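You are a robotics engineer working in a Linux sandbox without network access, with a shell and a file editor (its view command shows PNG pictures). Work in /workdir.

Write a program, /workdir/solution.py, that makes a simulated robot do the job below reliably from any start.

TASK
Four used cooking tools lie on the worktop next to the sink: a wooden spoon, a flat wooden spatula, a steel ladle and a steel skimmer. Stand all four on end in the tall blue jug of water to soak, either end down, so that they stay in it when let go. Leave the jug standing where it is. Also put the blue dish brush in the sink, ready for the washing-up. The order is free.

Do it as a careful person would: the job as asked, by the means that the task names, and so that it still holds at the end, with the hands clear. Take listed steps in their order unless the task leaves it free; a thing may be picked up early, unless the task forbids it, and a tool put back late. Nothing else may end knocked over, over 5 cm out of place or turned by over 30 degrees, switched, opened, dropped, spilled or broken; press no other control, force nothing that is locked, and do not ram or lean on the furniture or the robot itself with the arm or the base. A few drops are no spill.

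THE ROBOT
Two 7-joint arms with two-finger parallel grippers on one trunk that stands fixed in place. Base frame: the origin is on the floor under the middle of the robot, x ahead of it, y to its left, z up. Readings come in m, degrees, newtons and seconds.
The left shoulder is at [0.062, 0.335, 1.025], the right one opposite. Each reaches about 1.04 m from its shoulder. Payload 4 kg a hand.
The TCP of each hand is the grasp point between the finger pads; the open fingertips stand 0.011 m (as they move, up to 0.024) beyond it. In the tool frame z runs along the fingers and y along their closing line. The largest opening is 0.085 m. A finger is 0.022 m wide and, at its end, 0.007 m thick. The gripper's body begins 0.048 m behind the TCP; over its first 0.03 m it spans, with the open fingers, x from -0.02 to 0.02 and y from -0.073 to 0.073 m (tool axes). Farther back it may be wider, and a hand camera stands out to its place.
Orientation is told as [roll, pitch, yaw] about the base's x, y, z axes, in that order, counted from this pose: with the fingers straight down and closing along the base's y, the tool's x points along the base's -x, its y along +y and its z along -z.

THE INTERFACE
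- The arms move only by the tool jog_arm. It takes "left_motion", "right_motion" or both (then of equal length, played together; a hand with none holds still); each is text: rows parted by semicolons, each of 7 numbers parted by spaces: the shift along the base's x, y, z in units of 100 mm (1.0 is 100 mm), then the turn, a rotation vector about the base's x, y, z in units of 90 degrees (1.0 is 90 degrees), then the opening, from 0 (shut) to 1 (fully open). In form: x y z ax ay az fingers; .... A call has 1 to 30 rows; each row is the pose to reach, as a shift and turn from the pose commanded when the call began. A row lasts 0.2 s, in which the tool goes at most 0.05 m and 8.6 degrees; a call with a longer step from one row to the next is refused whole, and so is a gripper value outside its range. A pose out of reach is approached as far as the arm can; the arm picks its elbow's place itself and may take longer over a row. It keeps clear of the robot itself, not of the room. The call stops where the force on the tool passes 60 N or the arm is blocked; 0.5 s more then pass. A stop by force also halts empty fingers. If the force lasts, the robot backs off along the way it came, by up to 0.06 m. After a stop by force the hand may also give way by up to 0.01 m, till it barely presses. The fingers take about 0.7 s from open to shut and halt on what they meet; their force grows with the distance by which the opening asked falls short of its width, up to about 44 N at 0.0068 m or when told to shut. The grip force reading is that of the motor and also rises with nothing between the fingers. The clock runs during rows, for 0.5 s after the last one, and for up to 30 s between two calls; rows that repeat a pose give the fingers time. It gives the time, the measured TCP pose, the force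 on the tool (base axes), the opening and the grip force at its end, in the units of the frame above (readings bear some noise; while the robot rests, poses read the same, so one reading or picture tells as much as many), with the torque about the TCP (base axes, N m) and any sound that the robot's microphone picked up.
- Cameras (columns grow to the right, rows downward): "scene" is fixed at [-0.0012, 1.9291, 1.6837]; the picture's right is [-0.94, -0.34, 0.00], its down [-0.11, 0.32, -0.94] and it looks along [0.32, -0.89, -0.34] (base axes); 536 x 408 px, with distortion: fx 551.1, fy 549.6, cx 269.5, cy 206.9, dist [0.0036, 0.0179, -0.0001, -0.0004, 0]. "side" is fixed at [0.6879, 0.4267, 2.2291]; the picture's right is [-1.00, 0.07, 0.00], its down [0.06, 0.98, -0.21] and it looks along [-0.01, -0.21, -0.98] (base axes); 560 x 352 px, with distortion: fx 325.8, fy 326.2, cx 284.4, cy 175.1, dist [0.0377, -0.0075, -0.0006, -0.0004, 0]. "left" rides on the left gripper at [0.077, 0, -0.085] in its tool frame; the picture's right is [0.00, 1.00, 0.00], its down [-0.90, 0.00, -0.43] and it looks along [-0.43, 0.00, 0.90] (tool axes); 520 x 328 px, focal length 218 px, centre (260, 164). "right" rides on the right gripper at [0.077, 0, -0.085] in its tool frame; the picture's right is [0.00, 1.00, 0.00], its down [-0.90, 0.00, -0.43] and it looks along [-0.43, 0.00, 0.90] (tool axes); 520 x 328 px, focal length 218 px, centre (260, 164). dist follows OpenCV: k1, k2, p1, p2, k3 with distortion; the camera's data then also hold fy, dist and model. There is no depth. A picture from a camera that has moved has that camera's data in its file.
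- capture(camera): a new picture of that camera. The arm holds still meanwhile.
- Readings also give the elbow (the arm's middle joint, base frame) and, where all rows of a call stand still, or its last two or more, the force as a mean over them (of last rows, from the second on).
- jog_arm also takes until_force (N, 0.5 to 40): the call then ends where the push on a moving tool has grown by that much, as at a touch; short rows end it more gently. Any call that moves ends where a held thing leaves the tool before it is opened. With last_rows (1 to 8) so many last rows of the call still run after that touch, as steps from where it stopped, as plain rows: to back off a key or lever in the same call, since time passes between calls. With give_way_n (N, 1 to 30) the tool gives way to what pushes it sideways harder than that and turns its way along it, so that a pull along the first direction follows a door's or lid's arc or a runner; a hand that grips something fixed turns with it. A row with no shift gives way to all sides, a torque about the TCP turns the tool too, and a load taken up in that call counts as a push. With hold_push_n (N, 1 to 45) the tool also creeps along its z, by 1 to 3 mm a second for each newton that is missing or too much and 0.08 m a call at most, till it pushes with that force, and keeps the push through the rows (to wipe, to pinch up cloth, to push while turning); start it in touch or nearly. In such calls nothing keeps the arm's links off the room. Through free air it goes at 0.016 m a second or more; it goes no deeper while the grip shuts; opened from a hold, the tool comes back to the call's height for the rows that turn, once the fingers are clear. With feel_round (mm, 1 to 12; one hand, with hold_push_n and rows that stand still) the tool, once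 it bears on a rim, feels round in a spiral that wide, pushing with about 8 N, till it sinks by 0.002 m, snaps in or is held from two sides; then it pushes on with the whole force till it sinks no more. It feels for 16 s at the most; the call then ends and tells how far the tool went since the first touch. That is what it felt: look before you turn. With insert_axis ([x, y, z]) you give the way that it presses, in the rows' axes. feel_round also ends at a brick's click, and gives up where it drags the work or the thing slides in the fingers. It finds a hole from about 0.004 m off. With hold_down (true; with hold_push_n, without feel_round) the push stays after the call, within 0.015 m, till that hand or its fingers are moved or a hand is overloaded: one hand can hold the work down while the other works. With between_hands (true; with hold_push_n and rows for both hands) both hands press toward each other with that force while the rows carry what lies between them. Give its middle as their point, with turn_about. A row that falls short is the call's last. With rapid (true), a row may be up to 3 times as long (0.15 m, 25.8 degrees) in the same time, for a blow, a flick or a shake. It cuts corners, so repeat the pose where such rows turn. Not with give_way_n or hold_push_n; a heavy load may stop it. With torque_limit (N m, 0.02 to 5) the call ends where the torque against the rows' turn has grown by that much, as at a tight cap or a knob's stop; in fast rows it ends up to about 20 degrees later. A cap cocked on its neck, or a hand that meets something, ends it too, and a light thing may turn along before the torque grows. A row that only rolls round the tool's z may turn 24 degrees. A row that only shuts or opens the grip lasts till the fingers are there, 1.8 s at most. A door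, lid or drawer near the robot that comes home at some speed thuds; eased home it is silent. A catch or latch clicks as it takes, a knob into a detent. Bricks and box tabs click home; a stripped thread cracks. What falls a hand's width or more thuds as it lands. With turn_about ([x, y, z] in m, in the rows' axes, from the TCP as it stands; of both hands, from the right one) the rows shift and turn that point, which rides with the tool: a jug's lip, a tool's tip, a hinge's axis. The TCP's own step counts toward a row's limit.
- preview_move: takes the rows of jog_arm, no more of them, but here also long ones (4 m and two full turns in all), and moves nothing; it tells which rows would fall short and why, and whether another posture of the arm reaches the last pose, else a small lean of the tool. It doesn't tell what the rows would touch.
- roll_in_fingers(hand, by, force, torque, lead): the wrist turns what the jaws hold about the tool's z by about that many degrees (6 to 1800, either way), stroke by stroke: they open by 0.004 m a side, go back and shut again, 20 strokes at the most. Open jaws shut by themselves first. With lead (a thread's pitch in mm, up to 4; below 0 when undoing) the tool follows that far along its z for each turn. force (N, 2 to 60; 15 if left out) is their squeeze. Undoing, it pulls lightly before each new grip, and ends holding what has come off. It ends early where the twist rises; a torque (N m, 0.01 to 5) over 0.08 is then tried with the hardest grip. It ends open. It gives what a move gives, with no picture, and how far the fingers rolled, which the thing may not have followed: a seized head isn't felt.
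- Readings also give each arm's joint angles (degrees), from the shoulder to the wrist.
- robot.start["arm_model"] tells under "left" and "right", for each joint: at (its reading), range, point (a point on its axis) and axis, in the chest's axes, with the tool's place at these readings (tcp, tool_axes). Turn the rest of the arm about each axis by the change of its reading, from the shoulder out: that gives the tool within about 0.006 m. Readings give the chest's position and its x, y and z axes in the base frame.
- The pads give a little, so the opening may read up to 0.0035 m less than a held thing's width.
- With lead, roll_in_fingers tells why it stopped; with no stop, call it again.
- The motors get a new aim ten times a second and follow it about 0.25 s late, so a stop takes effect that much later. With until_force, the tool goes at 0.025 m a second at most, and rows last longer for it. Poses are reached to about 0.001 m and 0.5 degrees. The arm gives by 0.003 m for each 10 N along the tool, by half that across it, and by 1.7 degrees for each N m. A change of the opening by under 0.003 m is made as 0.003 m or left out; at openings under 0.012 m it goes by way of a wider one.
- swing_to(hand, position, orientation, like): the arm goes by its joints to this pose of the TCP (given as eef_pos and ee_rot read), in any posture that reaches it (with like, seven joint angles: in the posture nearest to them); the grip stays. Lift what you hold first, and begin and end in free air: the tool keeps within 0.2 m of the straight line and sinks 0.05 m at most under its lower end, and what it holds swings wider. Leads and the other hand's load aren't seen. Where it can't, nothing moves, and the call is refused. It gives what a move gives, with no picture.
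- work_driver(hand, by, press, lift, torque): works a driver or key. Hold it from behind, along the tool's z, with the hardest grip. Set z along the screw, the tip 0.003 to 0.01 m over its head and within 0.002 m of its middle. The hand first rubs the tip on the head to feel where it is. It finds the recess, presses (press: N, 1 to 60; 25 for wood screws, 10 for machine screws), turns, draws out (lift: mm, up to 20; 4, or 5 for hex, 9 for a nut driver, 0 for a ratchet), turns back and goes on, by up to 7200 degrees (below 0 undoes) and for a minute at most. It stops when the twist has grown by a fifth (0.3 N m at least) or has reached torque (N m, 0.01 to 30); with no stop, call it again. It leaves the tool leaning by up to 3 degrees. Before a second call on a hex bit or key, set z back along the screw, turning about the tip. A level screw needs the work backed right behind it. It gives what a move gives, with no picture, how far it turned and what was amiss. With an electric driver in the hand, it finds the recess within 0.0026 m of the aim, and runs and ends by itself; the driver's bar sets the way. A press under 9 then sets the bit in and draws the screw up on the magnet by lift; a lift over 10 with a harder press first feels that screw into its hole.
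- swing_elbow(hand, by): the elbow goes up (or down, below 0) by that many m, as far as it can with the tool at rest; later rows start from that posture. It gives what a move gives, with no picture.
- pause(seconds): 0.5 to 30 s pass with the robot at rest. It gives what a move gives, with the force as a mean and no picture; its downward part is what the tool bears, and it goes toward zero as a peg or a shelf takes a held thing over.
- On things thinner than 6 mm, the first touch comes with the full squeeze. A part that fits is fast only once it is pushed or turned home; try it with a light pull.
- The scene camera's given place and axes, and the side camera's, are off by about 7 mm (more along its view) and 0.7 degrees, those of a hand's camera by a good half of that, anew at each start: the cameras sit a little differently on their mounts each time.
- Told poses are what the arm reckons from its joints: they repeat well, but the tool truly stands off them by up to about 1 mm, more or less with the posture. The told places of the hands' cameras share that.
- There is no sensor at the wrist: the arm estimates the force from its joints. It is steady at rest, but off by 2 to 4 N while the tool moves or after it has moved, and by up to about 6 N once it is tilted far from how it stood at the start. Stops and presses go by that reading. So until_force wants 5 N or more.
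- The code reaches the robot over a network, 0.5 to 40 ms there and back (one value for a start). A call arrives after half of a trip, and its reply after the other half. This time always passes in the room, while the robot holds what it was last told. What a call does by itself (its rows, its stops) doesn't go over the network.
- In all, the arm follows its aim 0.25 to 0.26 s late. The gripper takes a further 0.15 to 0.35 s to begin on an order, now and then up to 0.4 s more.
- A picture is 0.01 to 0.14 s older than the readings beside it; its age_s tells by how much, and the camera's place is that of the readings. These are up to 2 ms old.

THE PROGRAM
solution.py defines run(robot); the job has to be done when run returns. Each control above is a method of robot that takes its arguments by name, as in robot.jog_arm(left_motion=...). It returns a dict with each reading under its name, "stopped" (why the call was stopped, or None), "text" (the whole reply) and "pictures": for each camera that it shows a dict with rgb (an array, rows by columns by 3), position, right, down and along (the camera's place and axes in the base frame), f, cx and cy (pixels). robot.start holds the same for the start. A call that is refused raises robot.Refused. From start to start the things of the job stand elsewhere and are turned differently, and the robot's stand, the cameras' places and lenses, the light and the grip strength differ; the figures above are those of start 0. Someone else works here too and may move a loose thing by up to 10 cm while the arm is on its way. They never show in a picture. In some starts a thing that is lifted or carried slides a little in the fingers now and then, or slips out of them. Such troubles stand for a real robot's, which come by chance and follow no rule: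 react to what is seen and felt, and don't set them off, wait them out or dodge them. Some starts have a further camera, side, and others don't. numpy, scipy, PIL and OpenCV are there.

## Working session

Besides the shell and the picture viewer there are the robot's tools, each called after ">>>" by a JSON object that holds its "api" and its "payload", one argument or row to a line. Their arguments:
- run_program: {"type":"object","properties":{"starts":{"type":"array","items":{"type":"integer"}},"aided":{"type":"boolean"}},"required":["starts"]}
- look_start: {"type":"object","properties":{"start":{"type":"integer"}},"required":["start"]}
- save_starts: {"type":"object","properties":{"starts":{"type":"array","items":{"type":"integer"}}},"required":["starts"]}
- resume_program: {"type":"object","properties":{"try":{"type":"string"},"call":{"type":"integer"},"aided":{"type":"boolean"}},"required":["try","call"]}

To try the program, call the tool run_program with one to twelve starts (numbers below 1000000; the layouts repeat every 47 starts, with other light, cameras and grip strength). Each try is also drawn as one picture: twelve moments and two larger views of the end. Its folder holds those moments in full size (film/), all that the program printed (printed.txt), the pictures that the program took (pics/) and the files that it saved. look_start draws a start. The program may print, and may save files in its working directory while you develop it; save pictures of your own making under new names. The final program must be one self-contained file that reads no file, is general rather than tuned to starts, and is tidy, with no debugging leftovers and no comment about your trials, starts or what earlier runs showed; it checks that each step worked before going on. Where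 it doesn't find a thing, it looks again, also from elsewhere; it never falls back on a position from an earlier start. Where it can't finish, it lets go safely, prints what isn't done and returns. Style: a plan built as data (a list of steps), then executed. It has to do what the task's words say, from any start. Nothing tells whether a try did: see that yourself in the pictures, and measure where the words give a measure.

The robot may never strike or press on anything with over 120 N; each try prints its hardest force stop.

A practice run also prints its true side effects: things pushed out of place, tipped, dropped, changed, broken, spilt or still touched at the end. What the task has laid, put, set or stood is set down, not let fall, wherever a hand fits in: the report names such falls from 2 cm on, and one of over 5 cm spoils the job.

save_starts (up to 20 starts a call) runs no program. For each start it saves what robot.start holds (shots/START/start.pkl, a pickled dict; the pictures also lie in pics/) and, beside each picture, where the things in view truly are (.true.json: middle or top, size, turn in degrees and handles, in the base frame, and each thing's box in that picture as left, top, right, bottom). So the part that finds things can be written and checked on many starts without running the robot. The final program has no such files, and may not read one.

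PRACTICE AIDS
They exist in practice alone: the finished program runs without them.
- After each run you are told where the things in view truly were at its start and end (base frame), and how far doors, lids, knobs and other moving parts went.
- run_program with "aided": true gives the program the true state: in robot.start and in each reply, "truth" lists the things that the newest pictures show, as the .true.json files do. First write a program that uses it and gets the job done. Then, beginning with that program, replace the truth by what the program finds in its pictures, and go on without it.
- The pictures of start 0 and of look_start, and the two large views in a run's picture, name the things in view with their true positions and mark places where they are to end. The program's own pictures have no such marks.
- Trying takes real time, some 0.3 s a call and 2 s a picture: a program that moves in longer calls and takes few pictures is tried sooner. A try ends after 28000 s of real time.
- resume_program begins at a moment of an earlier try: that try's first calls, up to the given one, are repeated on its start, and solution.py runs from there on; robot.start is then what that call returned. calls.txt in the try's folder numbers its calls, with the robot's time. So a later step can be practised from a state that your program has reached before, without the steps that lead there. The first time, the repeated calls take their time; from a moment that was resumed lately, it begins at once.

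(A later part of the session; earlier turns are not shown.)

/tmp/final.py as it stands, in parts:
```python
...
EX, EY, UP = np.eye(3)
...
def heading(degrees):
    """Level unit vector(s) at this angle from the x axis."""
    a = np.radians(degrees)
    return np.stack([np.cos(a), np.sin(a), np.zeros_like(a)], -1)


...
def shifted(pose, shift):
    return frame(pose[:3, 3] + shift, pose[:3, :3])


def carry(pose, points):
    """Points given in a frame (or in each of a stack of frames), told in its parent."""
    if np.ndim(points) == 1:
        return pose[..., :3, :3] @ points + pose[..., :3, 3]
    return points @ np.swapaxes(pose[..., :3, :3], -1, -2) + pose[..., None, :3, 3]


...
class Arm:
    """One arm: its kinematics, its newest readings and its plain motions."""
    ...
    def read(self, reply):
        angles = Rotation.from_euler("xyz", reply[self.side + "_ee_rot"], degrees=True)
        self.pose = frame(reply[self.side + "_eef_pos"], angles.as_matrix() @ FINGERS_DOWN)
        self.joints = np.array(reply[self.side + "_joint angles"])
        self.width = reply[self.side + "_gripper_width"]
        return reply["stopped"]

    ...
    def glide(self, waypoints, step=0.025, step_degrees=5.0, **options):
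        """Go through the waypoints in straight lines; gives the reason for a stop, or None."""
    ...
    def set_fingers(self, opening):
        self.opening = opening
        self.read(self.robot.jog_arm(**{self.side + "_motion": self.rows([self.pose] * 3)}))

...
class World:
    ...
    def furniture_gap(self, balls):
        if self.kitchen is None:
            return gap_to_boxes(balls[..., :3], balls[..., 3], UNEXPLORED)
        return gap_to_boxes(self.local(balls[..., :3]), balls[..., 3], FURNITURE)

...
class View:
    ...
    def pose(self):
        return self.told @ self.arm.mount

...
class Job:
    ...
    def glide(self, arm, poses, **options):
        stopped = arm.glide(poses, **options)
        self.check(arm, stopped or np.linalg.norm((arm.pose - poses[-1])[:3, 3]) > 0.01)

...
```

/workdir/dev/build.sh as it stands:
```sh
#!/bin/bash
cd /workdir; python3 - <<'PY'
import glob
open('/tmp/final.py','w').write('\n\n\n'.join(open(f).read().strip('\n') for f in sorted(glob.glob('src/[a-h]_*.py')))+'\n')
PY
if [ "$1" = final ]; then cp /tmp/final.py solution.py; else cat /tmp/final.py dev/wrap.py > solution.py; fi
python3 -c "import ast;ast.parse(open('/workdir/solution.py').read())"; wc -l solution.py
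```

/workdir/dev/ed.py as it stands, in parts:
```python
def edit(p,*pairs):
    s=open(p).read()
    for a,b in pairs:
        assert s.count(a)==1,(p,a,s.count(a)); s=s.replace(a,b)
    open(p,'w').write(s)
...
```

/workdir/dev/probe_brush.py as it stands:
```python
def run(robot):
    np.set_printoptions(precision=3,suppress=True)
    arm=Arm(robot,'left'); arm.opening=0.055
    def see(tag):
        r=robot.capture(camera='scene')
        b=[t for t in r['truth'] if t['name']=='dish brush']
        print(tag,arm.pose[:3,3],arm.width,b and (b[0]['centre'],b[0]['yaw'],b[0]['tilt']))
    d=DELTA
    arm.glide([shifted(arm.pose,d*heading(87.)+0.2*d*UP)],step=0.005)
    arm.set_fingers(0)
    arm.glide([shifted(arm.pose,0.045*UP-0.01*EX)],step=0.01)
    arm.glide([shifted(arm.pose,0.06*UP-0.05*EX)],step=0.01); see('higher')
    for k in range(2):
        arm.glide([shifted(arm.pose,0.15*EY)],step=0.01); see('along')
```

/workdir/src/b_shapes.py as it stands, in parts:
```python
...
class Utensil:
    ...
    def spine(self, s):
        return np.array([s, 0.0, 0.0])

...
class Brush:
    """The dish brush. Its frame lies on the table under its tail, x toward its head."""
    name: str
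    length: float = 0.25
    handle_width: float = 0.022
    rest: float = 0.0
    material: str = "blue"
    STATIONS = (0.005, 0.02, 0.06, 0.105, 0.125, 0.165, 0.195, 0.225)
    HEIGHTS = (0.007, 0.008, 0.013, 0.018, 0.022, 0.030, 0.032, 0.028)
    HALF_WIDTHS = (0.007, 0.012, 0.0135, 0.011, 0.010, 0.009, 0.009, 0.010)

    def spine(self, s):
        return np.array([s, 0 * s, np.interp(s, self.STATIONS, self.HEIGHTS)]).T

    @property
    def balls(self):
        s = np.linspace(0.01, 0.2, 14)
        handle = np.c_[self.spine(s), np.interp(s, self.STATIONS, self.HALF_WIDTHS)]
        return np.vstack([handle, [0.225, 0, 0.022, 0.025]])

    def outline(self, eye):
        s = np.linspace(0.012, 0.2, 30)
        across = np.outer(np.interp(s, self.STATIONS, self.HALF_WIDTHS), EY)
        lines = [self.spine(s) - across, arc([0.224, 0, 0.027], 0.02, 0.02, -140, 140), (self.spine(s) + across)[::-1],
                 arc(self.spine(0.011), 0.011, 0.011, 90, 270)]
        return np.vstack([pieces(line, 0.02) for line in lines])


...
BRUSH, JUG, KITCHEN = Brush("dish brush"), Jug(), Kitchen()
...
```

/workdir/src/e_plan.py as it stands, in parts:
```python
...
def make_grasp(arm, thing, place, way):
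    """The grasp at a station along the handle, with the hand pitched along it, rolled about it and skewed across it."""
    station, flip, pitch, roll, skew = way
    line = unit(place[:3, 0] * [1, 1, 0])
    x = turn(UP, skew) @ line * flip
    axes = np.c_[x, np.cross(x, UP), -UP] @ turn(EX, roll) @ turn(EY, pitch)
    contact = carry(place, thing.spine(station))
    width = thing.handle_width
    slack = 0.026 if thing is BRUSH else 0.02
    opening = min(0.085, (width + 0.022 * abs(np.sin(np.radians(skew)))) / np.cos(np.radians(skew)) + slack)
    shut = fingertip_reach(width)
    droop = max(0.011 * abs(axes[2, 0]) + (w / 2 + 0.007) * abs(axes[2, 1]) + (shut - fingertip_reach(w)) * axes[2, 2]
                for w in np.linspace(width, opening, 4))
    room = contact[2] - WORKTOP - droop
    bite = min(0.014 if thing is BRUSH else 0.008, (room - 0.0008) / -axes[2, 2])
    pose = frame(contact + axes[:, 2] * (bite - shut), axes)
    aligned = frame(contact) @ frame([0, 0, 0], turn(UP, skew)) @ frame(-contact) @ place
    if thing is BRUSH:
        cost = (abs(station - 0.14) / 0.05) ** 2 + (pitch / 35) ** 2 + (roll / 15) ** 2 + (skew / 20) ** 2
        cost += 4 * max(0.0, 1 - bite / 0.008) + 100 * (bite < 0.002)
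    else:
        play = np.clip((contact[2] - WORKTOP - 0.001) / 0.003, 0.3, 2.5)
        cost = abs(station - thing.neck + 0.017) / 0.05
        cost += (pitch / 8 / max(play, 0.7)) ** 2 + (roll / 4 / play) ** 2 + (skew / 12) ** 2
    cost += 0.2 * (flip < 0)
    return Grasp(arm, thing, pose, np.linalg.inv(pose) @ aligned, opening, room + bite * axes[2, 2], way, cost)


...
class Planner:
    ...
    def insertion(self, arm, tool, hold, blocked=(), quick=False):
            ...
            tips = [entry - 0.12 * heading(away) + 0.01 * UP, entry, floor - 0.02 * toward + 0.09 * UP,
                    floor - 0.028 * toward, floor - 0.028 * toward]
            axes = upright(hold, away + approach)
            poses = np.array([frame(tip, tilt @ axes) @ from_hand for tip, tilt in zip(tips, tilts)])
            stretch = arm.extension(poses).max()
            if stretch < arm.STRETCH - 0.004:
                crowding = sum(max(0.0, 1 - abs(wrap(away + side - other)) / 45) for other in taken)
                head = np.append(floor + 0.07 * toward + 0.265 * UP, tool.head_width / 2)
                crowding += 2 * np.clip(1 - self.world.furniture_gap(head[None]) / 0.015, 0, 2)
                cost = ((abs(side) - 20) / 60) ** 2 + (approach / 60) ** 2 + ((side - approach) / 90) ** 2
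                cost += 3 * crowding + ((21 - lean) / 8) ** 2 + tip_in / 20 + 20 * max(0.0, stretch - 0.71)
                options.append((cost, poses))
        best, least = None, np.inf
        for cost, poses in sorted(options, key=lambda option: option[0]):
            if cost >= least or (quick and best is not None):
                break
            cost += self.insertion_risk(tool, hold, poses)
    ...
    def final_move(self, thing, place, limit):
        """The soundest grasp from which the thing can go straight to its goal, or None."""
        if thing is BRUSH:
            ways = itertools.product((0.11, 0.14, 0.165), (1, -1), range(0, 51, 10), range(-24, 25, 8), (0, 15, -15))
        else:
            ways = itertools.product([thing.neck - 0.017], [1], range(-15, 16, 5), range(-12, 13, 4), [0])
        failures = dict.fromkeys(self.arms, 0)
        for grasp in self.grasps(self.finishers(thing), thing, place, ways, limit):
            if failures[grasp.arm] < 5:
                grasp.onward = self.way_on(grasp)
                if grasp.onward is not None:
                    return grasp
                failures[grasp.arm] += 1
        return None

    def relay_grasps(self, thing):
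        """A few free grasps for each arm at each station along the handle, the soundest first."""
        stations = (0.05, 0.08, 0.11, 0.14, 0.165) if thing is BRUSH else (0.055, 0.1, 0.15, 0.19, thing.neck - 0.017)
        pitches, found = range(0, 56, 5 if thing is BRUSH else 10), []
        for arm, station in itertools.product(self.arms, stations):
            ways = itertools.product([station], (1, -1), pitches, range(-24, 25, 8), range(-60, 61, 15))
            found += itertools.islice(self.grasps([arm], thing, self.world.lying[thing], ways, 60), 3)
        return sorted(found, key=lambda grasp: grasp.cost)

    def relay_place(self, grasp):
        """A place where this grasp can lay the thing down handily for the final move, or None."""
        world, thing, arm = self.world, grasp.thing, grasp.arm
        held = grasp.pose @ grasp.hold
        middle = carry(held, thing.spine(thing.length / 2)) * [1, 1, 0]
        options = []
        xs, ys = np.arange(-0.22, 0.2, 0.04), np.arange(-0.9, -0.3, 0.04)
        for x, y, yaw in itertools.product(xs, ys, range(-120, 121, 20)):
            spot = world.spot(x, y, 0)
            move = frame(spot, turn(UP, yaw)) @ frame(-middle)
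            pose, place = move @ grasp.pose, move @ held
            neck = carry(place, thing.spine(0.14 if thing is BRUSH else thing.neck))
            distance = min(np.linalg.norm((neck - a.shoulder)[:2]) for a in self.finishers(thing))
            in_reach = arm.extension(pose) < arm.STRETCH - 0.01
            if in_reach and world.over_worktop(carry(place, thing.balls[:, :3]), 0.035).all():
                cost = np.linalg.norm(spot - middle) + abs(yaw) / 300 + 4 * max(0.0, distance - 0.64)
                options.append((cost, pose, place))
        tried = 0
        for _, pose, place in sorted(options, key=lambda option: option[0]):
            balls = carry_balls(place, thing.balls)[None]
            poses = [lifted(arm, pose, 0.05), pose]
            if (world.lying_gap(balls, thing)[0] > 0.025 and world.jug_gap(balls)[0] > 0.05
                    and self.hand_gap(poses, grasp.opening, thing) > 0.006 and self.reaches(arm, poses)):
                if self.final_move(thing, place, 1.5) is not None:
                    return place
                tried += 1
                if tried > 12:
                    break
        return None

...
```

>>> {"api": "resume_program", "payload": {
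  "try": "016_start51",
  "call": 27,
  "aided": true
}}

```text
start 51: the program ran to its end; ended at 80 s after 9 calls; force stops 0; side effects: dish brush tipped; dish brush was dropped, not set down; dish brush was let fall 16 cm into its place; picture: runs/020_start51/film.png
truly, at the start (base frame, m): wooden spoon middle [0.717, 0.028, 0.904], turned 0.0 degrees; enamel jug middle [0.988, -0.096, 0.995], turned -76.0 degrees; wooden spatula middle [0.607, -0.027, 0.904], turned 0.0 degrees; ladle middle [0.725, -0.349, 0.913], turned 158.0 degrees; skimmer middle [0.627, -0.308, 0.902], turned 0.0 degrees; dish brush middle [0.861, 0.038, 0.92], turned 87.0 degrees; sink bowl inside top [0.817, 0.44, 0.73], turned -90.0 degrees
truly, at the end (base frame, m): wooden spoon middle [0.717, 0.028, 0.904], turned 0.0 degrees; enamel jug middle [0.988, -0.096, 0.995], turned -76.0 degrees; wooden spatula middle [0.607, -0.027, 0.904], turned 0.0 degrees; ladle middle [0.725, -0.349, 0.913], turned 158.0 degrees; skimmer middle [0.627, -0.308, 0.902], turned 0.0 degrees; dish brush middle [0.856, 0.473, 0.742], turned -54.0 degrees; sink bowl inside top [0.817, 0.44, 0.73], turned -90.0 degrees; tap spout middle [0.974, 0.44, 1.172], turned to 0.0 degrees (shut 0.0, open 60.0); tap lever middle [1.052, 0.38, 0.972], turned to -0.0 degrees (shut 0.0, open 40.0); plug middle [1.046, 0.63, 0.916], turned -90.0 degrees; sponge middle [1.05, 0.05, 0.916]
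truly, parts that move: tap spout turns from 0 (shut) to 60 (open) degrees: 0 at the start, 0 to 0 on the way, 0 at the end; tap lever turns from 0 (shut) to 40 (open) degrees: -0 at the start, -0 to -0 on the way, -0 at the end
higher [0.799 0.082 1.034] 0.018 ([0.808, 0.038, 1.024], 103.0, 3)
along [0.799 0.196 1.034] 0.0 ([0.831, 0.462, 0.759], -56.0, 138)
along [0.798 0.346 1.034] 0.0 ([0.856, 0.473, 0.742], -54.0, 165)
```

```bash
cd /workdir; dev/build.sh; for f in $(grep -l "brush slipped" runs/01[0-6]*/log.txt); do echo == $f; grep -n -B8 -A14 "brush slipped" $f | grep -i "brush\|taken\|stop" | cut -c1-170; d=$(dirname $f); [ -f $d/raw.txt ] && grep -B4 " w 0.0 " $d/raw.txt | head -7 | cut -c1-130; done
```

```text
1886 solution.py
== runs/012_start17/log.txt
10-  21    48 p8     move brush left [ 0.16 -1.   40.    0.    0.  ]  0.3s
11-  24    68 p9     lying brush search [7. 1. 0.] yaw-0 tilt0 c0.53 0.7s
12-  24    68 p9     move brush left [ 0.16 -1.   40.    0.    0.  ]  0.3s
13-  27    72 p10    lying brush  [9. 1. 0.] yaw-0 tilt0 c0.50 0.0s
14-  31    80 p10     stop jog_arm stopped in row 6 (left hand): the held thing left the tool; the commanded pose is now the 
15:  31    80 p10  TROUBLE in advance the dish brush slipped out of the fingers
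16-  32    82 p10  SEARCH brush
19-  43   102 p14    lying brush search [0. 0. 0.] yaw1 tilt0 c0.65 1.6s
20-  43   102 p14    move brush left [ 0.16 -1.   40.    0.    0.  ]  0.3s
21-  47   117 p15    lying brush search [ 1. -3.  0.] yaw-0 tilt0 c0.54 0.6s
22-  47   117 p15    move brush left [ 0.16 -1.   40.    0.    0.  ]  0.3s
23-  50   122 p16    lying brush  [ 3. -2.  0.] yaw0 tilt0 c0.48 0.0s
24-  54   129 p16    taken w 0.0168 44.4
28-  67   164 p17  advance brush True
== runs/013_start8/log.txt
17-  34    87 p10    move brush left [ 0.14  1.   30.    0.    0.  ]  0.5s
18-  37    91 p11    lying brush search [-0.  1.  0.] yaw0 tilt0 c0.57 1.3s
19-  37    91 p11    move brush left [ 0.14  1.   30.    0.    0.  ]  0.5s
21-  44   105 p12     stop jog_arm stopped in row 6 (left hand): the held thing left the tool; the commanded pose is now the 
22:  44   105 p12  TROUBLE in advance the dish brush slipped out of the fingers
23-  45   106 p12  SEARCH brush
25-  54   124 p16    lying brush search [ 2. -1.  0.] yaw-1 tilt4 c0.68 1.6s
26-  54   124 p16    move brush left [ 0.14  1.   30.    0.    0.  ]  0.4s
27-  58   139 p17    lying brush search [1. 2. 0.] yaw-1 tilt4 c0.56 1.0s
28-  58   139 p17    move brush left [ 0.14  1.   30.    0.    0.  ]  0.4s
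29-  61   143 p18     (truth: dish brush [0.809, 0.104, 0.92] -> [0.79, 0.03, 0.92] -53.0 0 )
31-  61   143 p18  TROUBLE in advance the dish brush is not where it was
32-  61   143 p18    move brush left [ 0.14  1.   30.    0.    0.  ]  0.4s
33-  64   147 p19    lying brush search [-6.  3.  0.] yaw0 tilt0 c0.54 0.7s
34-  64   147 p19    move brush left [ 0.14  1.   30.    0.    0.  ]  0.4s
36-  71   158 p20    taken w 0.0176 50.5
73- 140   269 p28    move brush left [ 0.14  1.   30.    0.    0.  ]  0.3s
74- 143   272 p29     (truth: dish brush [0.788, 0.033, 0.92] -> [0.785, 0.039, 0.92] -52.0 0 )
75- 143   272 p29    lying brush search [1. 1. 0.] yaw0 tilt0 c0.57 0.6s
76- 143   272 p29    move brush left [ 0.14  1.   30.    0.    0.  ]  0.3s
78- 150   283 p30     stop jog_arm stopped in row 6 (left hand): the held thing left the tool; the commanded pose is now the 
79: 150   283 p30  TROUBLE in advance the dish brush slipped out of the fingers
80- 151   285 p30  SEARCH brush
82- 160   303 p34    lying brush search [ 3. -0.  0.] yaw-1 tilt4 c0.68 1.7s
83- 160   303 p34    move brush left [ 0.14  1.   20.    8.    0.  ]  0.3s
84- 164   316 p35    lying brush search [ 1. -0.  0.] yaw-1 tilt4 c0.60 0.9s
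85- 164   316 p35    move brush left [ 0.14  1.   20.    8.    0.  ]  0.4s
87- 171   327 p36    taken w 0.0187 50.9
91- 184   360 p37  advance brush True
== runs/013_start9/log.txt
9-  18    39 p8     move brush right [0.14 1.   0.   0.   0.  ]  0.4s
10-  20    60 p9     lying brush search [1. 3. 0.] yaw0 tilt0 c0.59 1.2s
11-  20    60 p9     move brush right [0.14 1.   0.   0.   0.  ]  0.4s
13-  27    72 p10    taken w 0.018 0.2
14-  28    73 p10     stop swing_to stopped (right hand): the held thing left the tool; the commanded pose is now the measured
15:  28    73 p10  TROUBLE in advance the dish brush slipped out of the fingers
16-  29    75 p10  SEARCH brush
18-  39    95 p14    lying brush search [1. 2. 0.] yaw-1 tilt4 c0.63 1.7s
19-  39    95 p14    move brush right [0.14 1.   0.   0.   0.  ]  0.3s
20-  42   107 p15    lying brush search [1. 2. 0.] yaw-1 tilt4 c0.58 1.1s
21-  42   107 p15    move brush right [0.14 1.   0.   0.   0.  ]  0.5s
23-  49   119 p16    taken w 0.018 51.8
26-  61   162 p17  advance brush True
```

```bash
cd /workdir; cat src/g_fit.py
```

```text
# ---------------------------------------------------------------- fitting outlines to pictures

CHANCE = 0.2    # the edge strength that bare worktop shows


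def edge_strength(inner, outer):
    """From 0 to 1: how much the mean layers inside and outside of a piece of outline look like a thing's edge."""
    step = np.hypot(inner[..., 0] - outer[..., 0], 0.6 * (inner[..., 1] - outer[..., 1]))
    return inner[..., 2] * step / (step + 0.1)


def edges(view, thing, poses, blur):
    """The edge strength of each piece of a thing's outline, for a stack of its poses; nan where it is out of sight."""
    outline = thing.outline(carry(np.linalg.inv(poses[0]), view.pose[:3, 3]))
    pixels = view.pixels(carry(poses, outline.reshape(-1, 3))).reshape(len(poses), *outline.shape[:2], 2)
    along = pixels[:, :, -1:] - pixels[:, :, :1]
    outward = along[..., ::-1] * [-blur, blur] / (np.linalg.norm(along, axis=-1, keepdims=True) + 1e-6)
    layers = view.layers(thing.material, blur)
    return edge_strength(*(look_up(layers, pixels + side * outward).mean(2) for side in (-1, 1)))


def support(views, thing, poses, blur=1):
    """How well the views bear out each of the poses: 0 by chance, up to about 0.6."""
    return sum(np.nan_to_num(edges(view, thing, poses, blur) - CHANCE).mean(1) for view in views) / len(views)


def nudges(pose, pivot, steps):
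    """The pose, shifted along and turned about its own axes through a pivot; one for each row of steps."""
    moves = np.tile(np.eye(4), (len(steps), 1, 1))
    moves[:, :3, :3] = Rotation.from_rotvec(steps[:, 3:], degrees=True).as_matrix()
    moves[:, :3, 3] = steps[:, :3] + pivot - moves[:, :3, :3] @ pivot
    return pose @ moves


def fit(views, thing, poses_at, spread, blurs=(2, 2, 1, 1, 1, 1), count=400):
    """The best supported pose among poses_at(rows of numbers), searched in ever smaller spreads, and its support."""
    random = np.random.default_rng(0)
    best = np.zeros((1, len(spread)))
    for k, blur in enumerate(blurs):
        parents = best[random.integers(len(best), size=count)]
        rows = np.vstack([best, parents + random.normal(size=parents.shape) * spread / 2 ** k])
        values = support(views, thing, poses_at(rows), blur)
        best = rows[np.argsort(-values)[:10]]
    return poses_at(best[:1])[0], values.max()


def fit_level(views, thing, pose, shift, degrees, **options):
    """Fit a thing that may shift and turn on the level."""
    pivot = thing.outline(UP).mean((0, 1))
    return fit(views, thing, lambda steps: nudges(pose, pivot, steps), np.array([*shift, 0, 0, 0, degrees]), **options)


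def sweep(views, thing, area, shape, cell, yaws, blur=1, free=None):
    """Likely poses of a level thing anywhere on a grid round the frame area, the best first."""
    outline = thing.outline(UP)
    middles, runs = outline.mean(1), outline[:, -1] - outline[:, 0]
    grid = carry(area, level_grid(shape, cell) + middles[:, 2].mean() * UP)
    flats = [view.sample(grid, thing.material, blur) for view in views]
    margin = int(np.linalg.norm(middles, axis=1).max() / cell) + 2
    maps = []
    for direction in np.arange(0.0, 360.0, 15.0):
        kernels = np.zeros((2, 11, 11), np.float32)
        for kernel, side in zip(kernels, (90, -90)):
            for x, y, _ in np.linspace(-4, 4, 17)[:, None] * heading(direction) + heading(direction + side):
                kernel += np.outer(*(np.maximum(0, 1 - np.abs(np.arange(-5, 6) - v)) for v in (x, y))) / 17
        strength = sum(np.nan_to_num(edge_strength(*(cv2.filter2D(flat, -1, kernel) for kernel in kernels)) - CHANCE)
                       for flat in flats)
        maps.append(np.pad(strength if free is None else strength * free(grid), margin))
    found = []
    for yaw in yaws:
        offsets = np.rint(middles @ turn(UP, yaw).T / cell).astype(int) + margin
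        kinds = np.rint((bearing(runs.T) + yaw) / 15).astype(int) % 24
        total = sum(maps[k][i:i + shape[0], j:j + shape[1]] for k, (i, j, _) in zip(kinds, offsets))
        place = level_grid(shape, cell)[np.unravel_index(total.argmax(), shape)]
        found.append((total.max(), area @ frame(place, turn(UP, yaw))))
    poses = []
    for _, pose in sorted(found, key=lambda item: -item[0]):
        if all(np.abs(carry(pose, middles) - carry(other, middles)).max() > 15 * cell for other in poses):
            poses.append(pose)
    return poses


# ---------------------------------------------------------------- finding the things

PLAIN = {"wood": 0.33, "blue": 0.33, "grey": 0.24}    # the clearness from which a thing counts as seen


def clearness(views, thing, pose, share=0.5, part=0.5, blur=1):
    """The edge strength of the weaker part of an outline, in the best of the views that take in this share of it."""
    strengths = [edges(view, thing, pose[None], blur)[0] for view in views]
    seen = [np.sort(s[np.isfinite(s)]) for s in strengths if np.isfinite(s).mean() >= share]
    return max([s[:int(np.ceil(part * len(s)))].mean() for s in seen], default=0.0)


def best_fit(views, thing, guesses, shift, degrees, **options):
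    fits = [fit_level(views, thing, guess, shift, degrees, **options) for guess in guesses]
    return max(fits, key=lambda result: result[1])[0]


def find_kitchen(views):
    """The frame of the sink and its worktop, or None."""
    guesses = sweep(views, KITCHEN, frame([0.7, 0, 0]), (250, 360), 0.008, np.arange(-75, 76, 1.5), blur=3)
    top = level_grid((8, 9), 0.07).reshape(-1, 3) + [0.02, -0.63, WORKTOP]
    guesses = [guess for guess in guesses if np.linalg.inv(guess)[0, 3] < FRONT_EDGE - 0.2
               and likeness_at(views, "grey", carry(guess, top)[None])[0] > 0.25 / len(views)]
    if not guesses:
        return None
    pose = best_fit(views, KITCHEN, guesses[:4], (0.015, 0.015), 1.5, blurs=(4, 3, 2, 2, 1, 1))
    strengths = np.nan_to_num([edges(view, KITCHEN, pose[None], 2)[0] for view in views]).max(0)
    return pose if (strengths > 0.35).mean() > 0.6 else None


def find_lying(views, thing, world, search=True):
    """The pose of a thing near where it last lay or, with a search, anywhere on the worktop; or None."""
    views = [view.without(world.cover(thing)) for view in views]
    guesses = [world.lying[thing]] if thing in world.lying else []
    if search:
        area = world.kitchen @ frame([0, -0.63, WORKTOP + thing.rest])
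        margin = 0.008 if thing.material == "grey" else -0.06
        guesses += sweep(views, thing, area, (380, 440), 0.002, np.arange(0, 360, 3),
                         free=lambda grid: world.over_worktop(grid, margin))[:5]
    pose = best_fit(views, thing, guesses, (0.012, 0.004), 1.5)
    return pose if clearness(views, thing, pose) > PLAIN[thing.material] else None


def still_lies(view, thing, world, station):
    """Whether a view from close over a thing shows this station of its handle where it is expected."""
    views, expected = [view.without(world.cover(thing))], world.lying[thing]
    pose, _ = fit_level(views, thing, expected, (0.012, 0.004), 1.5, blurs=(3, 3, 2, 2, 2))
    shift = np.linalg.norm(carry(pose - expected, thing.spine(station)))
    return shift < 0.008 and clearness(views, thing, pose, 0.15, blur=3) > 0.27


def lies_in_sink(views, thing, world):
    """Whether the views show a thing on the floor of the sink."""
    area = world.kitchen @ frame([0, 0, SINK_FLOOR + thing.rest])
    guesses = sweep(views, thing, area, (180, 230), 0.002, np.arange(0, 360, 3))[:5]
    pose = best_fit(views, thing, guesses, (0.012, 0.004), 1.5)
    return clearness(views, thing, pose, 0.4, 0.75) > PLAIN[thing.material]


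def likeness_at(views, material, points):
    """The mean likeness to a material of each row of points, less one half; what is out of sight counts as 0."""
    return sum(np.nan_to_num(view.sample(points, material)[..., 2] - 0.5).mean(-1) for view in views) / len(views)


def find_jug(views, world, known):
    """The jug's frame, or None. If it has hardly moved, the views only refine the known one."""
    if not views:
        return None
    spots = carry(world.kitchen, level_grid((66, 76), 0.01).reshape(-1, 3) + [0.02, -0.63, WORKTOP])
    body = np.vstack([arc(z * UP, 0.035, 0.035, 0, 351)[::5] for z in (0.02, 0.07, 0.12, 0.18)])
    bluest = frame(spots[likeness_at(views, "blue", spots[:, None] + body).argmax()])
    guesses = [bluest] if known is None else [bluest, known]
    pose = best_fit(views, JUG, guesses, (0.015, 0.015), 0, blurs=(5, 4, 3, 2, 2, 1, 1))
    if clearness(views, JUG, pose, 0.6, 1.0, 2) < 0.38:
        return None
    if known is not None and np.linalg.norm((pose - known)[:3, 3]) < 0.02:
        return shifted(known, 0.3 * (pose - known)[:3, 3])
    turned = nudges(pose, 0 * UP, np.outer(np.arange(0, 360, 4), np.eye(6)[5]))
    handles = carry(turned, pieces(JUG.HANDLE, 0.03).reshape(-1, 3))
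    votes = np.zeros(len(turned))
    for view in views:
        sight = unit((handles - view.pose[:3, 3])[..., :2])
        offset = (pose[:3, 3] - view.pose[:3, 3])[:2]
        beside = np.abs(sight @ [-offset[1], offset[0]]) > JUG_OUTER + 0.008
        votes += (np.nan_to_num(view.sample(handles, "blue", 3)[..., 2] - 0.25) * beside).sum(1)
    return turned[votes.argmax()]


def jug_is_below(view, world):
    """Whether the blue that shows past the fingers is where the jug is expected."""
    rings = np.vstack([arc(z * UP, JUG_OUTER + 0.015, JUG_OUTER + 0.015, 0, 351) for z in (0, JUG_RIM)])
    expected = np.zeros(view.light.shape, np.uint8)
    cv2.fillConvexPoly(expected, cv2.convexHull(view.pixels(carry(world.jug, rings)).astype(np.int32)), 1)
    blue = expected[(view.likeness("blue") > 0.9) & (view.light > 3.3)]
    return blue.sum() > 250 and blue.mean() > 0.6


def find_sponge(views, world):
    """Balls that fill the sponge, which has a green top."""
    spots = carry(world.kitchen, level_grid((44, 50), 0.015).reshape(-1, 3) + [0.02, -0.63, WORKTOP + 0.032])
    green = spots[likeness_at(views, "green", spots[:, None]) > 0.2 / len(views)]
    return np.c_[green - 0.012 * UP, np.full(len(green), 0.02)]


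@dataclass(frozen=True)
class Head:
    """The part of a tool that shows above the fingers, or above the jug."""
    tool: Utensil

    @property
    def material(self):
        return self.tool.material

    def outline(self, eye):
        outline = self.tool.outline(eye)
        return outline[outline[:, 0, 0] > 0.2]


def find_hold(view, grasp):
    """The held tool in the hand's frame, after any sliding or turning between the fingers; None if it is unclear."""
    tool, grip, held = grasp.thing, grasp.thing.spine(grasp.way[0]), grasp.arm.pose @ grasp.hold
    pose, _ = fit([view], Head(tool), lambda steps: nudges(held, grip, steps), np.array([0.01, 0.001, 0, 0, 3.0, 0]),
                  blurs=(6, 5, 4, 3, 2, 2), count=900)
    if clearness([view], Head(tool), pose, 0.3, 1.0, 2) < 0.35:
        return None
    change = np.linalg.inv(held) @ pose
    pitch, doubt = -np.degrees(np.arcsin(change[2, 0])), min(3 + 600 * tool.rest, 9)
    step = [(carry(change, grip) - grip)[0], 0, 0, 0, pitch - np.clip(pitch, -doubt, doubt), 0]
    return nudges(grasp.hold, grip, np.array([step]))[0]


def leaning(jug, angles):
    """Poses of a tool in the jug, for rows of: where it rests on the rim, how far askew its foot is, its twist."""
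    toward, askew, twist = np.transpose(angles)
    feet = jug[:3, 3] + JUG_FLOOR * UP - (JUG_INNER - 0.007) * heading(toward + askew)
    x = unit(jug[:3, 3] + JUG_RIM * UP + (JUG_INNER - 0.004) * heading(toward) - feet)
    y = unit(np.cross(heading(twist), x))
    poses = np.tile(np.eye(4), (len(x), 1, 1))
    poses[:, :3] = np.stack([x, y, np.cross(x, y), feet], -1)
    return poses


def find_soaking(views, tool, world, pose, hiding):
    """The pose of a tool that stands in the jug near this pose, leaving out what the hiding tools cover; or None."""
    heads = world.balls_of({other: world.soaking[other] for other in hiding}, tool)
    views = [view.without(heads[heads[:, 2] > WORKTOP + JUG_RIM]) for view in views]
    angles = np.array([bearing(pose[:3, 0]), 0, bearing(pose[:3, 2])])
    pose, _ = fit(views, Head(tool),
                  lambda steps: nudges(leaning(world.jug, angles + steps[:, :3]), tool.neck * EX, steps[:, 3:]),
                  np.array([35, 30, 35, 0.005, 0.003, 0.003, 0, 0, 0]), blurs=(4, 3, 2, 2, 1, 1), count=1500)
    return pose if clearness(views, Head(tool), pose, 0.35, 0.75, 2) > PLAIN[tool.material] + 0.1 else None
```

```bash
cd /workdir; sed -i 's/+0.2\*d\*UP)\],step=0.005)/+0.2*d*UP+DEEP*arm.pose[:3,2])],step=0.003,until_force=6.0)/' dev/probe_brush.py; sed -i "s/see('higher')/see('higher'); h=arm.pose/; s/b and (b\[0\]\['centre'\],/b and (np.round(1000*arm.pose[:3,:3].T@(b[0]['centre']-arm.pose[:3,3])),/" dev/probe_brush.py; (cat /tmp/final.py; sed 's/DELTA/0.022/; s/DEEP/0.011/' dev/probe_brush.py) > solution.py; tail -16 solution.py
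```

```text
        print("Not done: %s (%s)." % (words, trouble))

def run(robot):
    np.set_printoptions(precision=3,suppress=True)
    arm=Arm(robot,'left'); arm.opening=0.055
    def see(tag):
        r=robot.capture(camera='scene')
        b=[t for t in r['truth'] if t['name']=='dish brush']
        print(tag,arm.pose[:3,3],arm.width,b and (np.round(1000*arm.pose[:3,:3].T@(b[0]['centre']-arm.pose[:3,3])),b[0]['yaw'],b[0]['tilt']))
    d=0.022
    arm.glide([shifted(arm.pose,d*heading(87.)+0.2*d*UP+0.011*arm.pose[:3,2])],step=0.003,until_force=6.0)
    arm.set_fingers(0)
    arm.glide([shifted(arm.pose,0.045*UP-0.01*EX)],step=0.01)
    arm.glide([shifted(arm.pose,0.06*UP-0.05*EX)],step=0.01); see('higher'); h=arm.pose
    for k in range(2):
        arm.glide([shifted(arm.pose,0.15*EY)],step=0.01); see('along')
```

>>> {"api": "resume_program", "payload": {
  "try": "016_start51",
  "call": 27,
  "aided": true
}}

```text
start 51: the program ran to its end; ended at 81 s after 9 calls; force stops 0; side effects: dish brush is still touched; picture: runs/021_start51/film.png
truly, at the start (base frame, m): wooden spoon middle [0.717, 0.028, 0.904], turned 0.0 degrees; enamel jug middle [0.988, -0.096, 0.995], turned -76.0 degrees; wooden spatula middle [0.607, -0.027, 0.904], turned 0.0 degrees; ladle middle [0.725, -0.349, 0.913], turned 158.0 degrees; skimmer middle [0.627, -0.308, 0.902], turned 0.0 degrees; dish brush middle [0.861, 0.038, 0.92], turned 87.0 degrees; sink bowl inside top [0.817, 0.44, 0.73], turned -90.0 degrees
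truly, at the end (base frame, m): wooden spoon middle [0.717, 0.028, 0.904], turned 0.0 degrees; enamel jug middle [0.988, -0.096, 0.995], turned -76.0 degrees; wooden spatula middle [0.607, -0.027, 0.904], turned 0.0 degrees; ladle middle [0.725, -0.349, 0.913], turned 158.0 degrees; skimmer middle [0.627, -0.308, 0.902], turned 0.0 degrees; dish brush middle [0.804, 0.339, 1.024], turned 103.0 degrees; sink bowl inside top [0.817, 0.44, 0.73], turned -90.0 degrees; tap spout middle [0.974, 0.44, 1.172], turned to 0.0 degrees (shut 0.0, open 60.0); tap lever middle [1.052, 0.38, 0.972], turned to -0.0 degrees (shut 0.0, open 40.0); plug middle [1.046, 0.63, 0.916], turned -90.0 degrees; sponge middle [1.05, 0.05, 0.916]
truly, parts that move: tap lever turns from 0 (shut) to 40 (open) degrees: -0 at the start, -0 to -0 on the way, -0 at the end; tap spout turns from 0 (shut) to 60 (open) degrees: 0 at the start, 0 to 0 on the way, 0 at the end
higher [0.798 0.06  1.034] 0.0187 (array([11.,  1., 21.]), 103.0, 5)
along [0.798 0.21  1.034] 0.0187 (array([11.,  1., 21.]), 103.0, 5)
along [0.798 0.36  1.033] 0.0187 (array([11.,  1., 21.]), 103.0, 5)
```

```bash
cd /workdir; cat > dev/probe_brush.py <<'E'

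def run(robot):
    np.set_printoptions(precision=3,suppress=True)
    arm=Arm(robot,'left'); arm.opening=0.055
    def see(tag):
        r=robot.capture(camera='scene')
        b=[t for t in r['truth'] if t['name']=='dish brush']
        print(tag,arm.pose[:3,3],arm.width,b and (np.round(1000*arm.pose[:3,:3].T@(b[0]['centre']-arm.pose[:3,3])),b[0]['yaw'],b[0]['tilt']))
    d=DELTA
    print(arm.pose)
    goal=shifted(arm.pose,d*heading(87.)+0.2*d*UP+DEEP*arm.pose[:3,2]); print(goal[:3,3])
    print(arm.glide([goal],step=0.003)); see('open')
    arm.set_fingers(0); see('shut')
    arm.glide([shifted(arm.pose,0.045*UP-0.01*EX)],step=0.01)
    arm.glide([shifted(arm.pose,0.06*UP-0.05*EX)],step=0.01); see('higher'); h=arm.pose
    for k in range(2):
        arm.glide([shifted(arm.pose,0.15*EY)],step=0.01); see('along')
E
(cat /tmp/final.py; sed 's/DELTA/0.022/; s/DEEP/0.009/' dev/probe_brush.py) > solution.py
```

```text
(no output)
```

>>> {"api": "resume_program", "payload": {
  "try": "016_start51",
  "call": 27,
  "aided": true
}}

```text
start 51: the program ran to its end; ended at 81 s after 11 calls; force stops 0; side effects: dish brush is still touched; picture: runs/022_start51/film.png
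truly, at the start (base frame, m): wooden spoon middle [0.717, 0.028, 0.904], turned 0.0 degrees; enamel jug middle [0.988, -0.096, 0.995], turned -76.0 degrees; wooden spatula middle [0.607, -0.027, 0.904], turned 0.0 degrees; ladle middle [0.725, -0.349, 0.913], turned 158.0 degrees; skimmer middle [0.627, -0.308, 0.902], turned 0.0 degrees; dish brush middle [0.861, 0.038, 0.92], turned 87.0 degrees; sink bowl inside top [0.817, 0.44, 0.73], turned -90.0 degrees
truly, at the end (base frame, m): wooden spoon middle [0.717, 0.028, 0.904], turned 0.0 degrees; enamel jug middle [0.988, -0.096, 0.995], turned -76.0 degrees; wooden spatula middle [0.607, -0.027, 0.904], turned 0.0 degrees; ladle middle [0.725, -0.349, 0.913], turned 158.0 degrees; skimmer middle [0.627, -0.308, 0.902], turned 0.0 degrees; dish brush middle [0.81, 0.339, 1.02], turned 103.0 degrees; sink bowl inside top [0.817, 0.44, 0.73], turned -90.0 degrees; tap spout middle [0.974, 0.44, 1.172], turned to 0.0 degrees (shut 0.0, open 60.0); tap lever middle [1.052, 0.38, 0.972], turned to -0.0 degrees (shut 0.0, open 40.0); plug middle [1.046, 0.63, 0.916], turned -90.0 degrees; sponge middle [1.05, 0.05, 0.916]
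truly, parts that move: tap lever turns from 0 (shut) to 40 (open) degrees: -0 at the start, -0 to -0 on the way, -0 at the end; tap spout turns from 0 (shut) to 60 (open) degrees: 0 at the start, 0 to 0 on the way, 0 at the end
[[-0.027 -0.941  0.336  0.858]
 [-0.782 -0.189 -0.594  0.06 ]
 [ 0.623 -0.279 -0.731  0.929]
 [ 0.     0.     0.     1.   ]]
[0.862 0.076 0.927]
None
open [0.861 0.071 0.929] 0.0558 (array([20.,  9., 27.]), 87.0, 0)
shut [0.862 0.076 0.927] 0.0167 (array([25.,  1., 30.]), 103.0, 7)
higher [0.802 0.076 1.027] 0.0167 (array([25.,  1., 30.]), 103.0, 7)
along [0.802 0.227 1.028] 0.0167 (array([24.,  1., 30.]), 103.0, 7)
along [0.802 0.376 1.027] 0.0167 (array([25.,  2., 30.]), 103.0, 9)
```

```bash
cd /workdir; cp -r src /tmp/src_run016; python3 - <<'E'
exec(open('dev/ed.py').read())
edit('src/b_shapes.py',("    HALF_WIDTHS = (0.007, 0.012, 0.0135, 0.011, 0.010, 0.009, 0.009, 0.010)\n","    HALF_WIDTHS = (0.007, 0.012, 0.0135, 0.011, 0.010, 0.009, 0.009, 0.010)\n    BALANCE = 0.16    # the station at which it hangs level\n"))
edit('src/e_plan.py',
("bite = min(0.014 if thing is BRUSH else 0.008,","bite = min(0.022 if thing is BRUSH else 0.008,"),
("cost = (abs(station - 0.14) / 0.05) ** 2 + (pitch / 35) ** 2","cost = ((station - BRUSH.BALANCE) / 0.05) ** 2 + (pitch / 35) ** 2"),
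("cost += 4 * max(0.0, 1 - bite / 0.008) + 100 * (bite < 0.002)","cost += 4 * (1 - bite / 0.022) ** 2 + 100 * (bite < 0.002)"),
("            ways = itertools.product((0.11, 0.14, 0.165), (1, -1), range(0, 51, 10), range(-24, 25, 8), (0, 15, -15))\n",
 "            stations = BRUSH.BALANCE + np.array([0, -0.015, 0.01])\n            ways = itertools.product(stations, (1, -1), range(0, 51, 10), range(-24, 25, 8), (0, 15, -15))\n"),
("(0.05, 0.08, 0.11, 0.14, 0.165) if thing is BRUSH","(0.05, 0.08, 0.11, 0.14, 0.16) if thing is BRUSH"),
("neck = carry(place, thing.spine(0.14 if thing is BRUSH else thing.neck))","neck = carry(place, thing.spine(BRUSH.BALANCE if thing is BRUSH else thing.neck))"),
("crowding += 2 * np.clip(1 - self.world.furniture_gap(head[None]) / 0.015, 0, 2)","crowding += 2 * np.clip(1 - self.world.furniture_gap(head[None]) / 0.03, 0, 2)"),
)
E
dev/build.sh; cat dev/mc.py; cat dev/plantest.py; nproc
```

```text
1888 solution.py
exec(open('/workdir/dev/load.py').read())
seed=int(sys.argv[1]); rng=np.random.default_rng(seed); t0=time.time(); stat={}
while time.time()-t0<float(sys.argv[2]):
    i=int(rng.integers(0,30)); r=fake(i); T=truth_of(i)
    arms=[Arm(r,'left'),Arm(r,'right')]; w=World(); w.kitchen=true_pose(T['sink bowl inside']); w.jug=true_pose(T['enamel jug'])
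    w.lying={th:true_pose(T[n]) for n,th in BYNAME.items()}; P=Planner(w,arms)
    for a in arms:
        s=np.sign(a.shoulder[1]); a.pose=frame(a.shoulder*[1,1,0]+0.38*heading(25.*s)+1.33*UP,facing(25*s,62)); a.joints=P.postures(a,[a.pose])[0]
    order=[BRUSH,SPATULA,LADLE,SKIMMER,SPOON]; k=int(rng.choice(5,p=[.5,.15,.05,.15,.15])); th=order[k]
    for o in order[:k]: del w.lying[o]
    for _ in range(50):
        p=w.lying[th]; c=carry(p,th.length/2*EX); d=heading(rng.uniform(0,360))*rng.uniform(0.03,0.1)
        q=frame(c+d)@frame([0,0,0],turn(UP,rng.normal(0,5 if th is BRUSH else 25)))@frame(-c)@p; b=carry_balls(q,th.balls)[None]
        if w.over_worktop(b[0,:,:3],-0.0 if th is BRUSH else -0.04).all() and w.loose_gap(b,th)[0]>0.002: break
    else: continue
    w.lying[th]=q; res='ok'
    try: P.next_move(th)
    except NoWay:
        w.lying={th:q}
        try: P.next_move(th); res='later'
        except NoWay:
            res='FAIL'; print('FAIL',i,th.name,w.local(c+d).round(2),round(wrap(bearing(q[:3,0])-bearing(w.kitchen[:3,0]))),'jug',w.local(w.jug[:3,3])[:2].round(2),'juggap %.3f'%w.jug_gap(b)[0],'reach %.2f'%min(np.linalg.norm((b[0,:,:2]-a.shoulder[:2]),axis=1).min() for a in arms),'grasps',len(P.relay_grasps(th)),flush=True)
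    stat[th.name,res]=stat.get((th.name,res),0)+1
print(stat)
exec(open('/workdir/dev/load.py').read())
for i in map(int,sys.argv[1:]):
    r=fake(i); T=truth_of(i)
    arms=[Arm(r,'left'),Arm(r,'right')]; w=World(); w.kitchen=true_pose(T['sink bowl inside']); w.jug=true_pose(T['enamel jug'])
    w.lying={th:true_pose(T[n]) for n,th in BYNAME.items()}; P=Planner(w,arms)
    for a in arms:
        s=np.sign(a.shoulder[1]); a.pose=frame(a.shoulder*[1,1,0]+0.38*heading(25.*s)+1.33*UP,facing(25*s,62)); a.joints=P.postures(a,[a.pose])[0]
    out=[]; t0=time.time()
    for th in (BRUSH,SPATULA,LADLE,SKIMMER,SPOON):
        s=th.name.split()[-1]+':'
        try:
            for k in range(3):
                g,pose=P.next_move(th); s+=' %s(%.2f %d p%d r%d s%d)'%(g.arm.side[0],*g.way)
                if pose is None: break
                w.lying[th]=pose; s+='>'
            del w.lying[th]
            if th is not BRUSH:
                st=g.onward[-1]; s+=' st%s a%d'%(w.local(st[:3,3]).round(2),wrap(bearing(w.jug[:3,3]-carry(st,CAMERA_PLACE))-bearing(st[:3,2])))
                ps=P.insertion(g.arm,th,g.hold); fin=ps[-1]@g.hold; d=heading(bearing(fin[:3,0]))
                ch=P.postures(g.arm,[g.pose,*g.onward]); keep=g.arm.joints; g.arm.joints=ch[-1]; c2=P.postures(g.arm,ps); rt=P.route(g.arm,c2[0],carry_balls(g.hold,th.balls)); g.arm.joints=keep
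                s+=' rt%s dq%d'%(rt and len(rt),np.abs(c2[0]-ch[-1]).max())
                s+=' [a%d l%d r%.1f]'%(wrap(bearing(d)-bearing(w.jug[:3,3]-g.arm.shoulder)),round(np.degrees(np.arccos(fin[2,0]))),P.insertion_risk(th,g.hold,ps))
                w.soaking[th]=leaning(w.jug,np.array([[bearing(d),0,bearing(fin[:3,2])]]))[0]
        except Trouble as e: s+=' FAIL'; w.lying.pop(th,None)
        out.append(s)
    print(i,'r=%.2f'%min(np.linalg.norm((w.jug[:3,3]-a.shoulder)[:2]) for a in arms),'%.0fs'%(time.time()-t0),' | '.join(out),flush=True)
2
```

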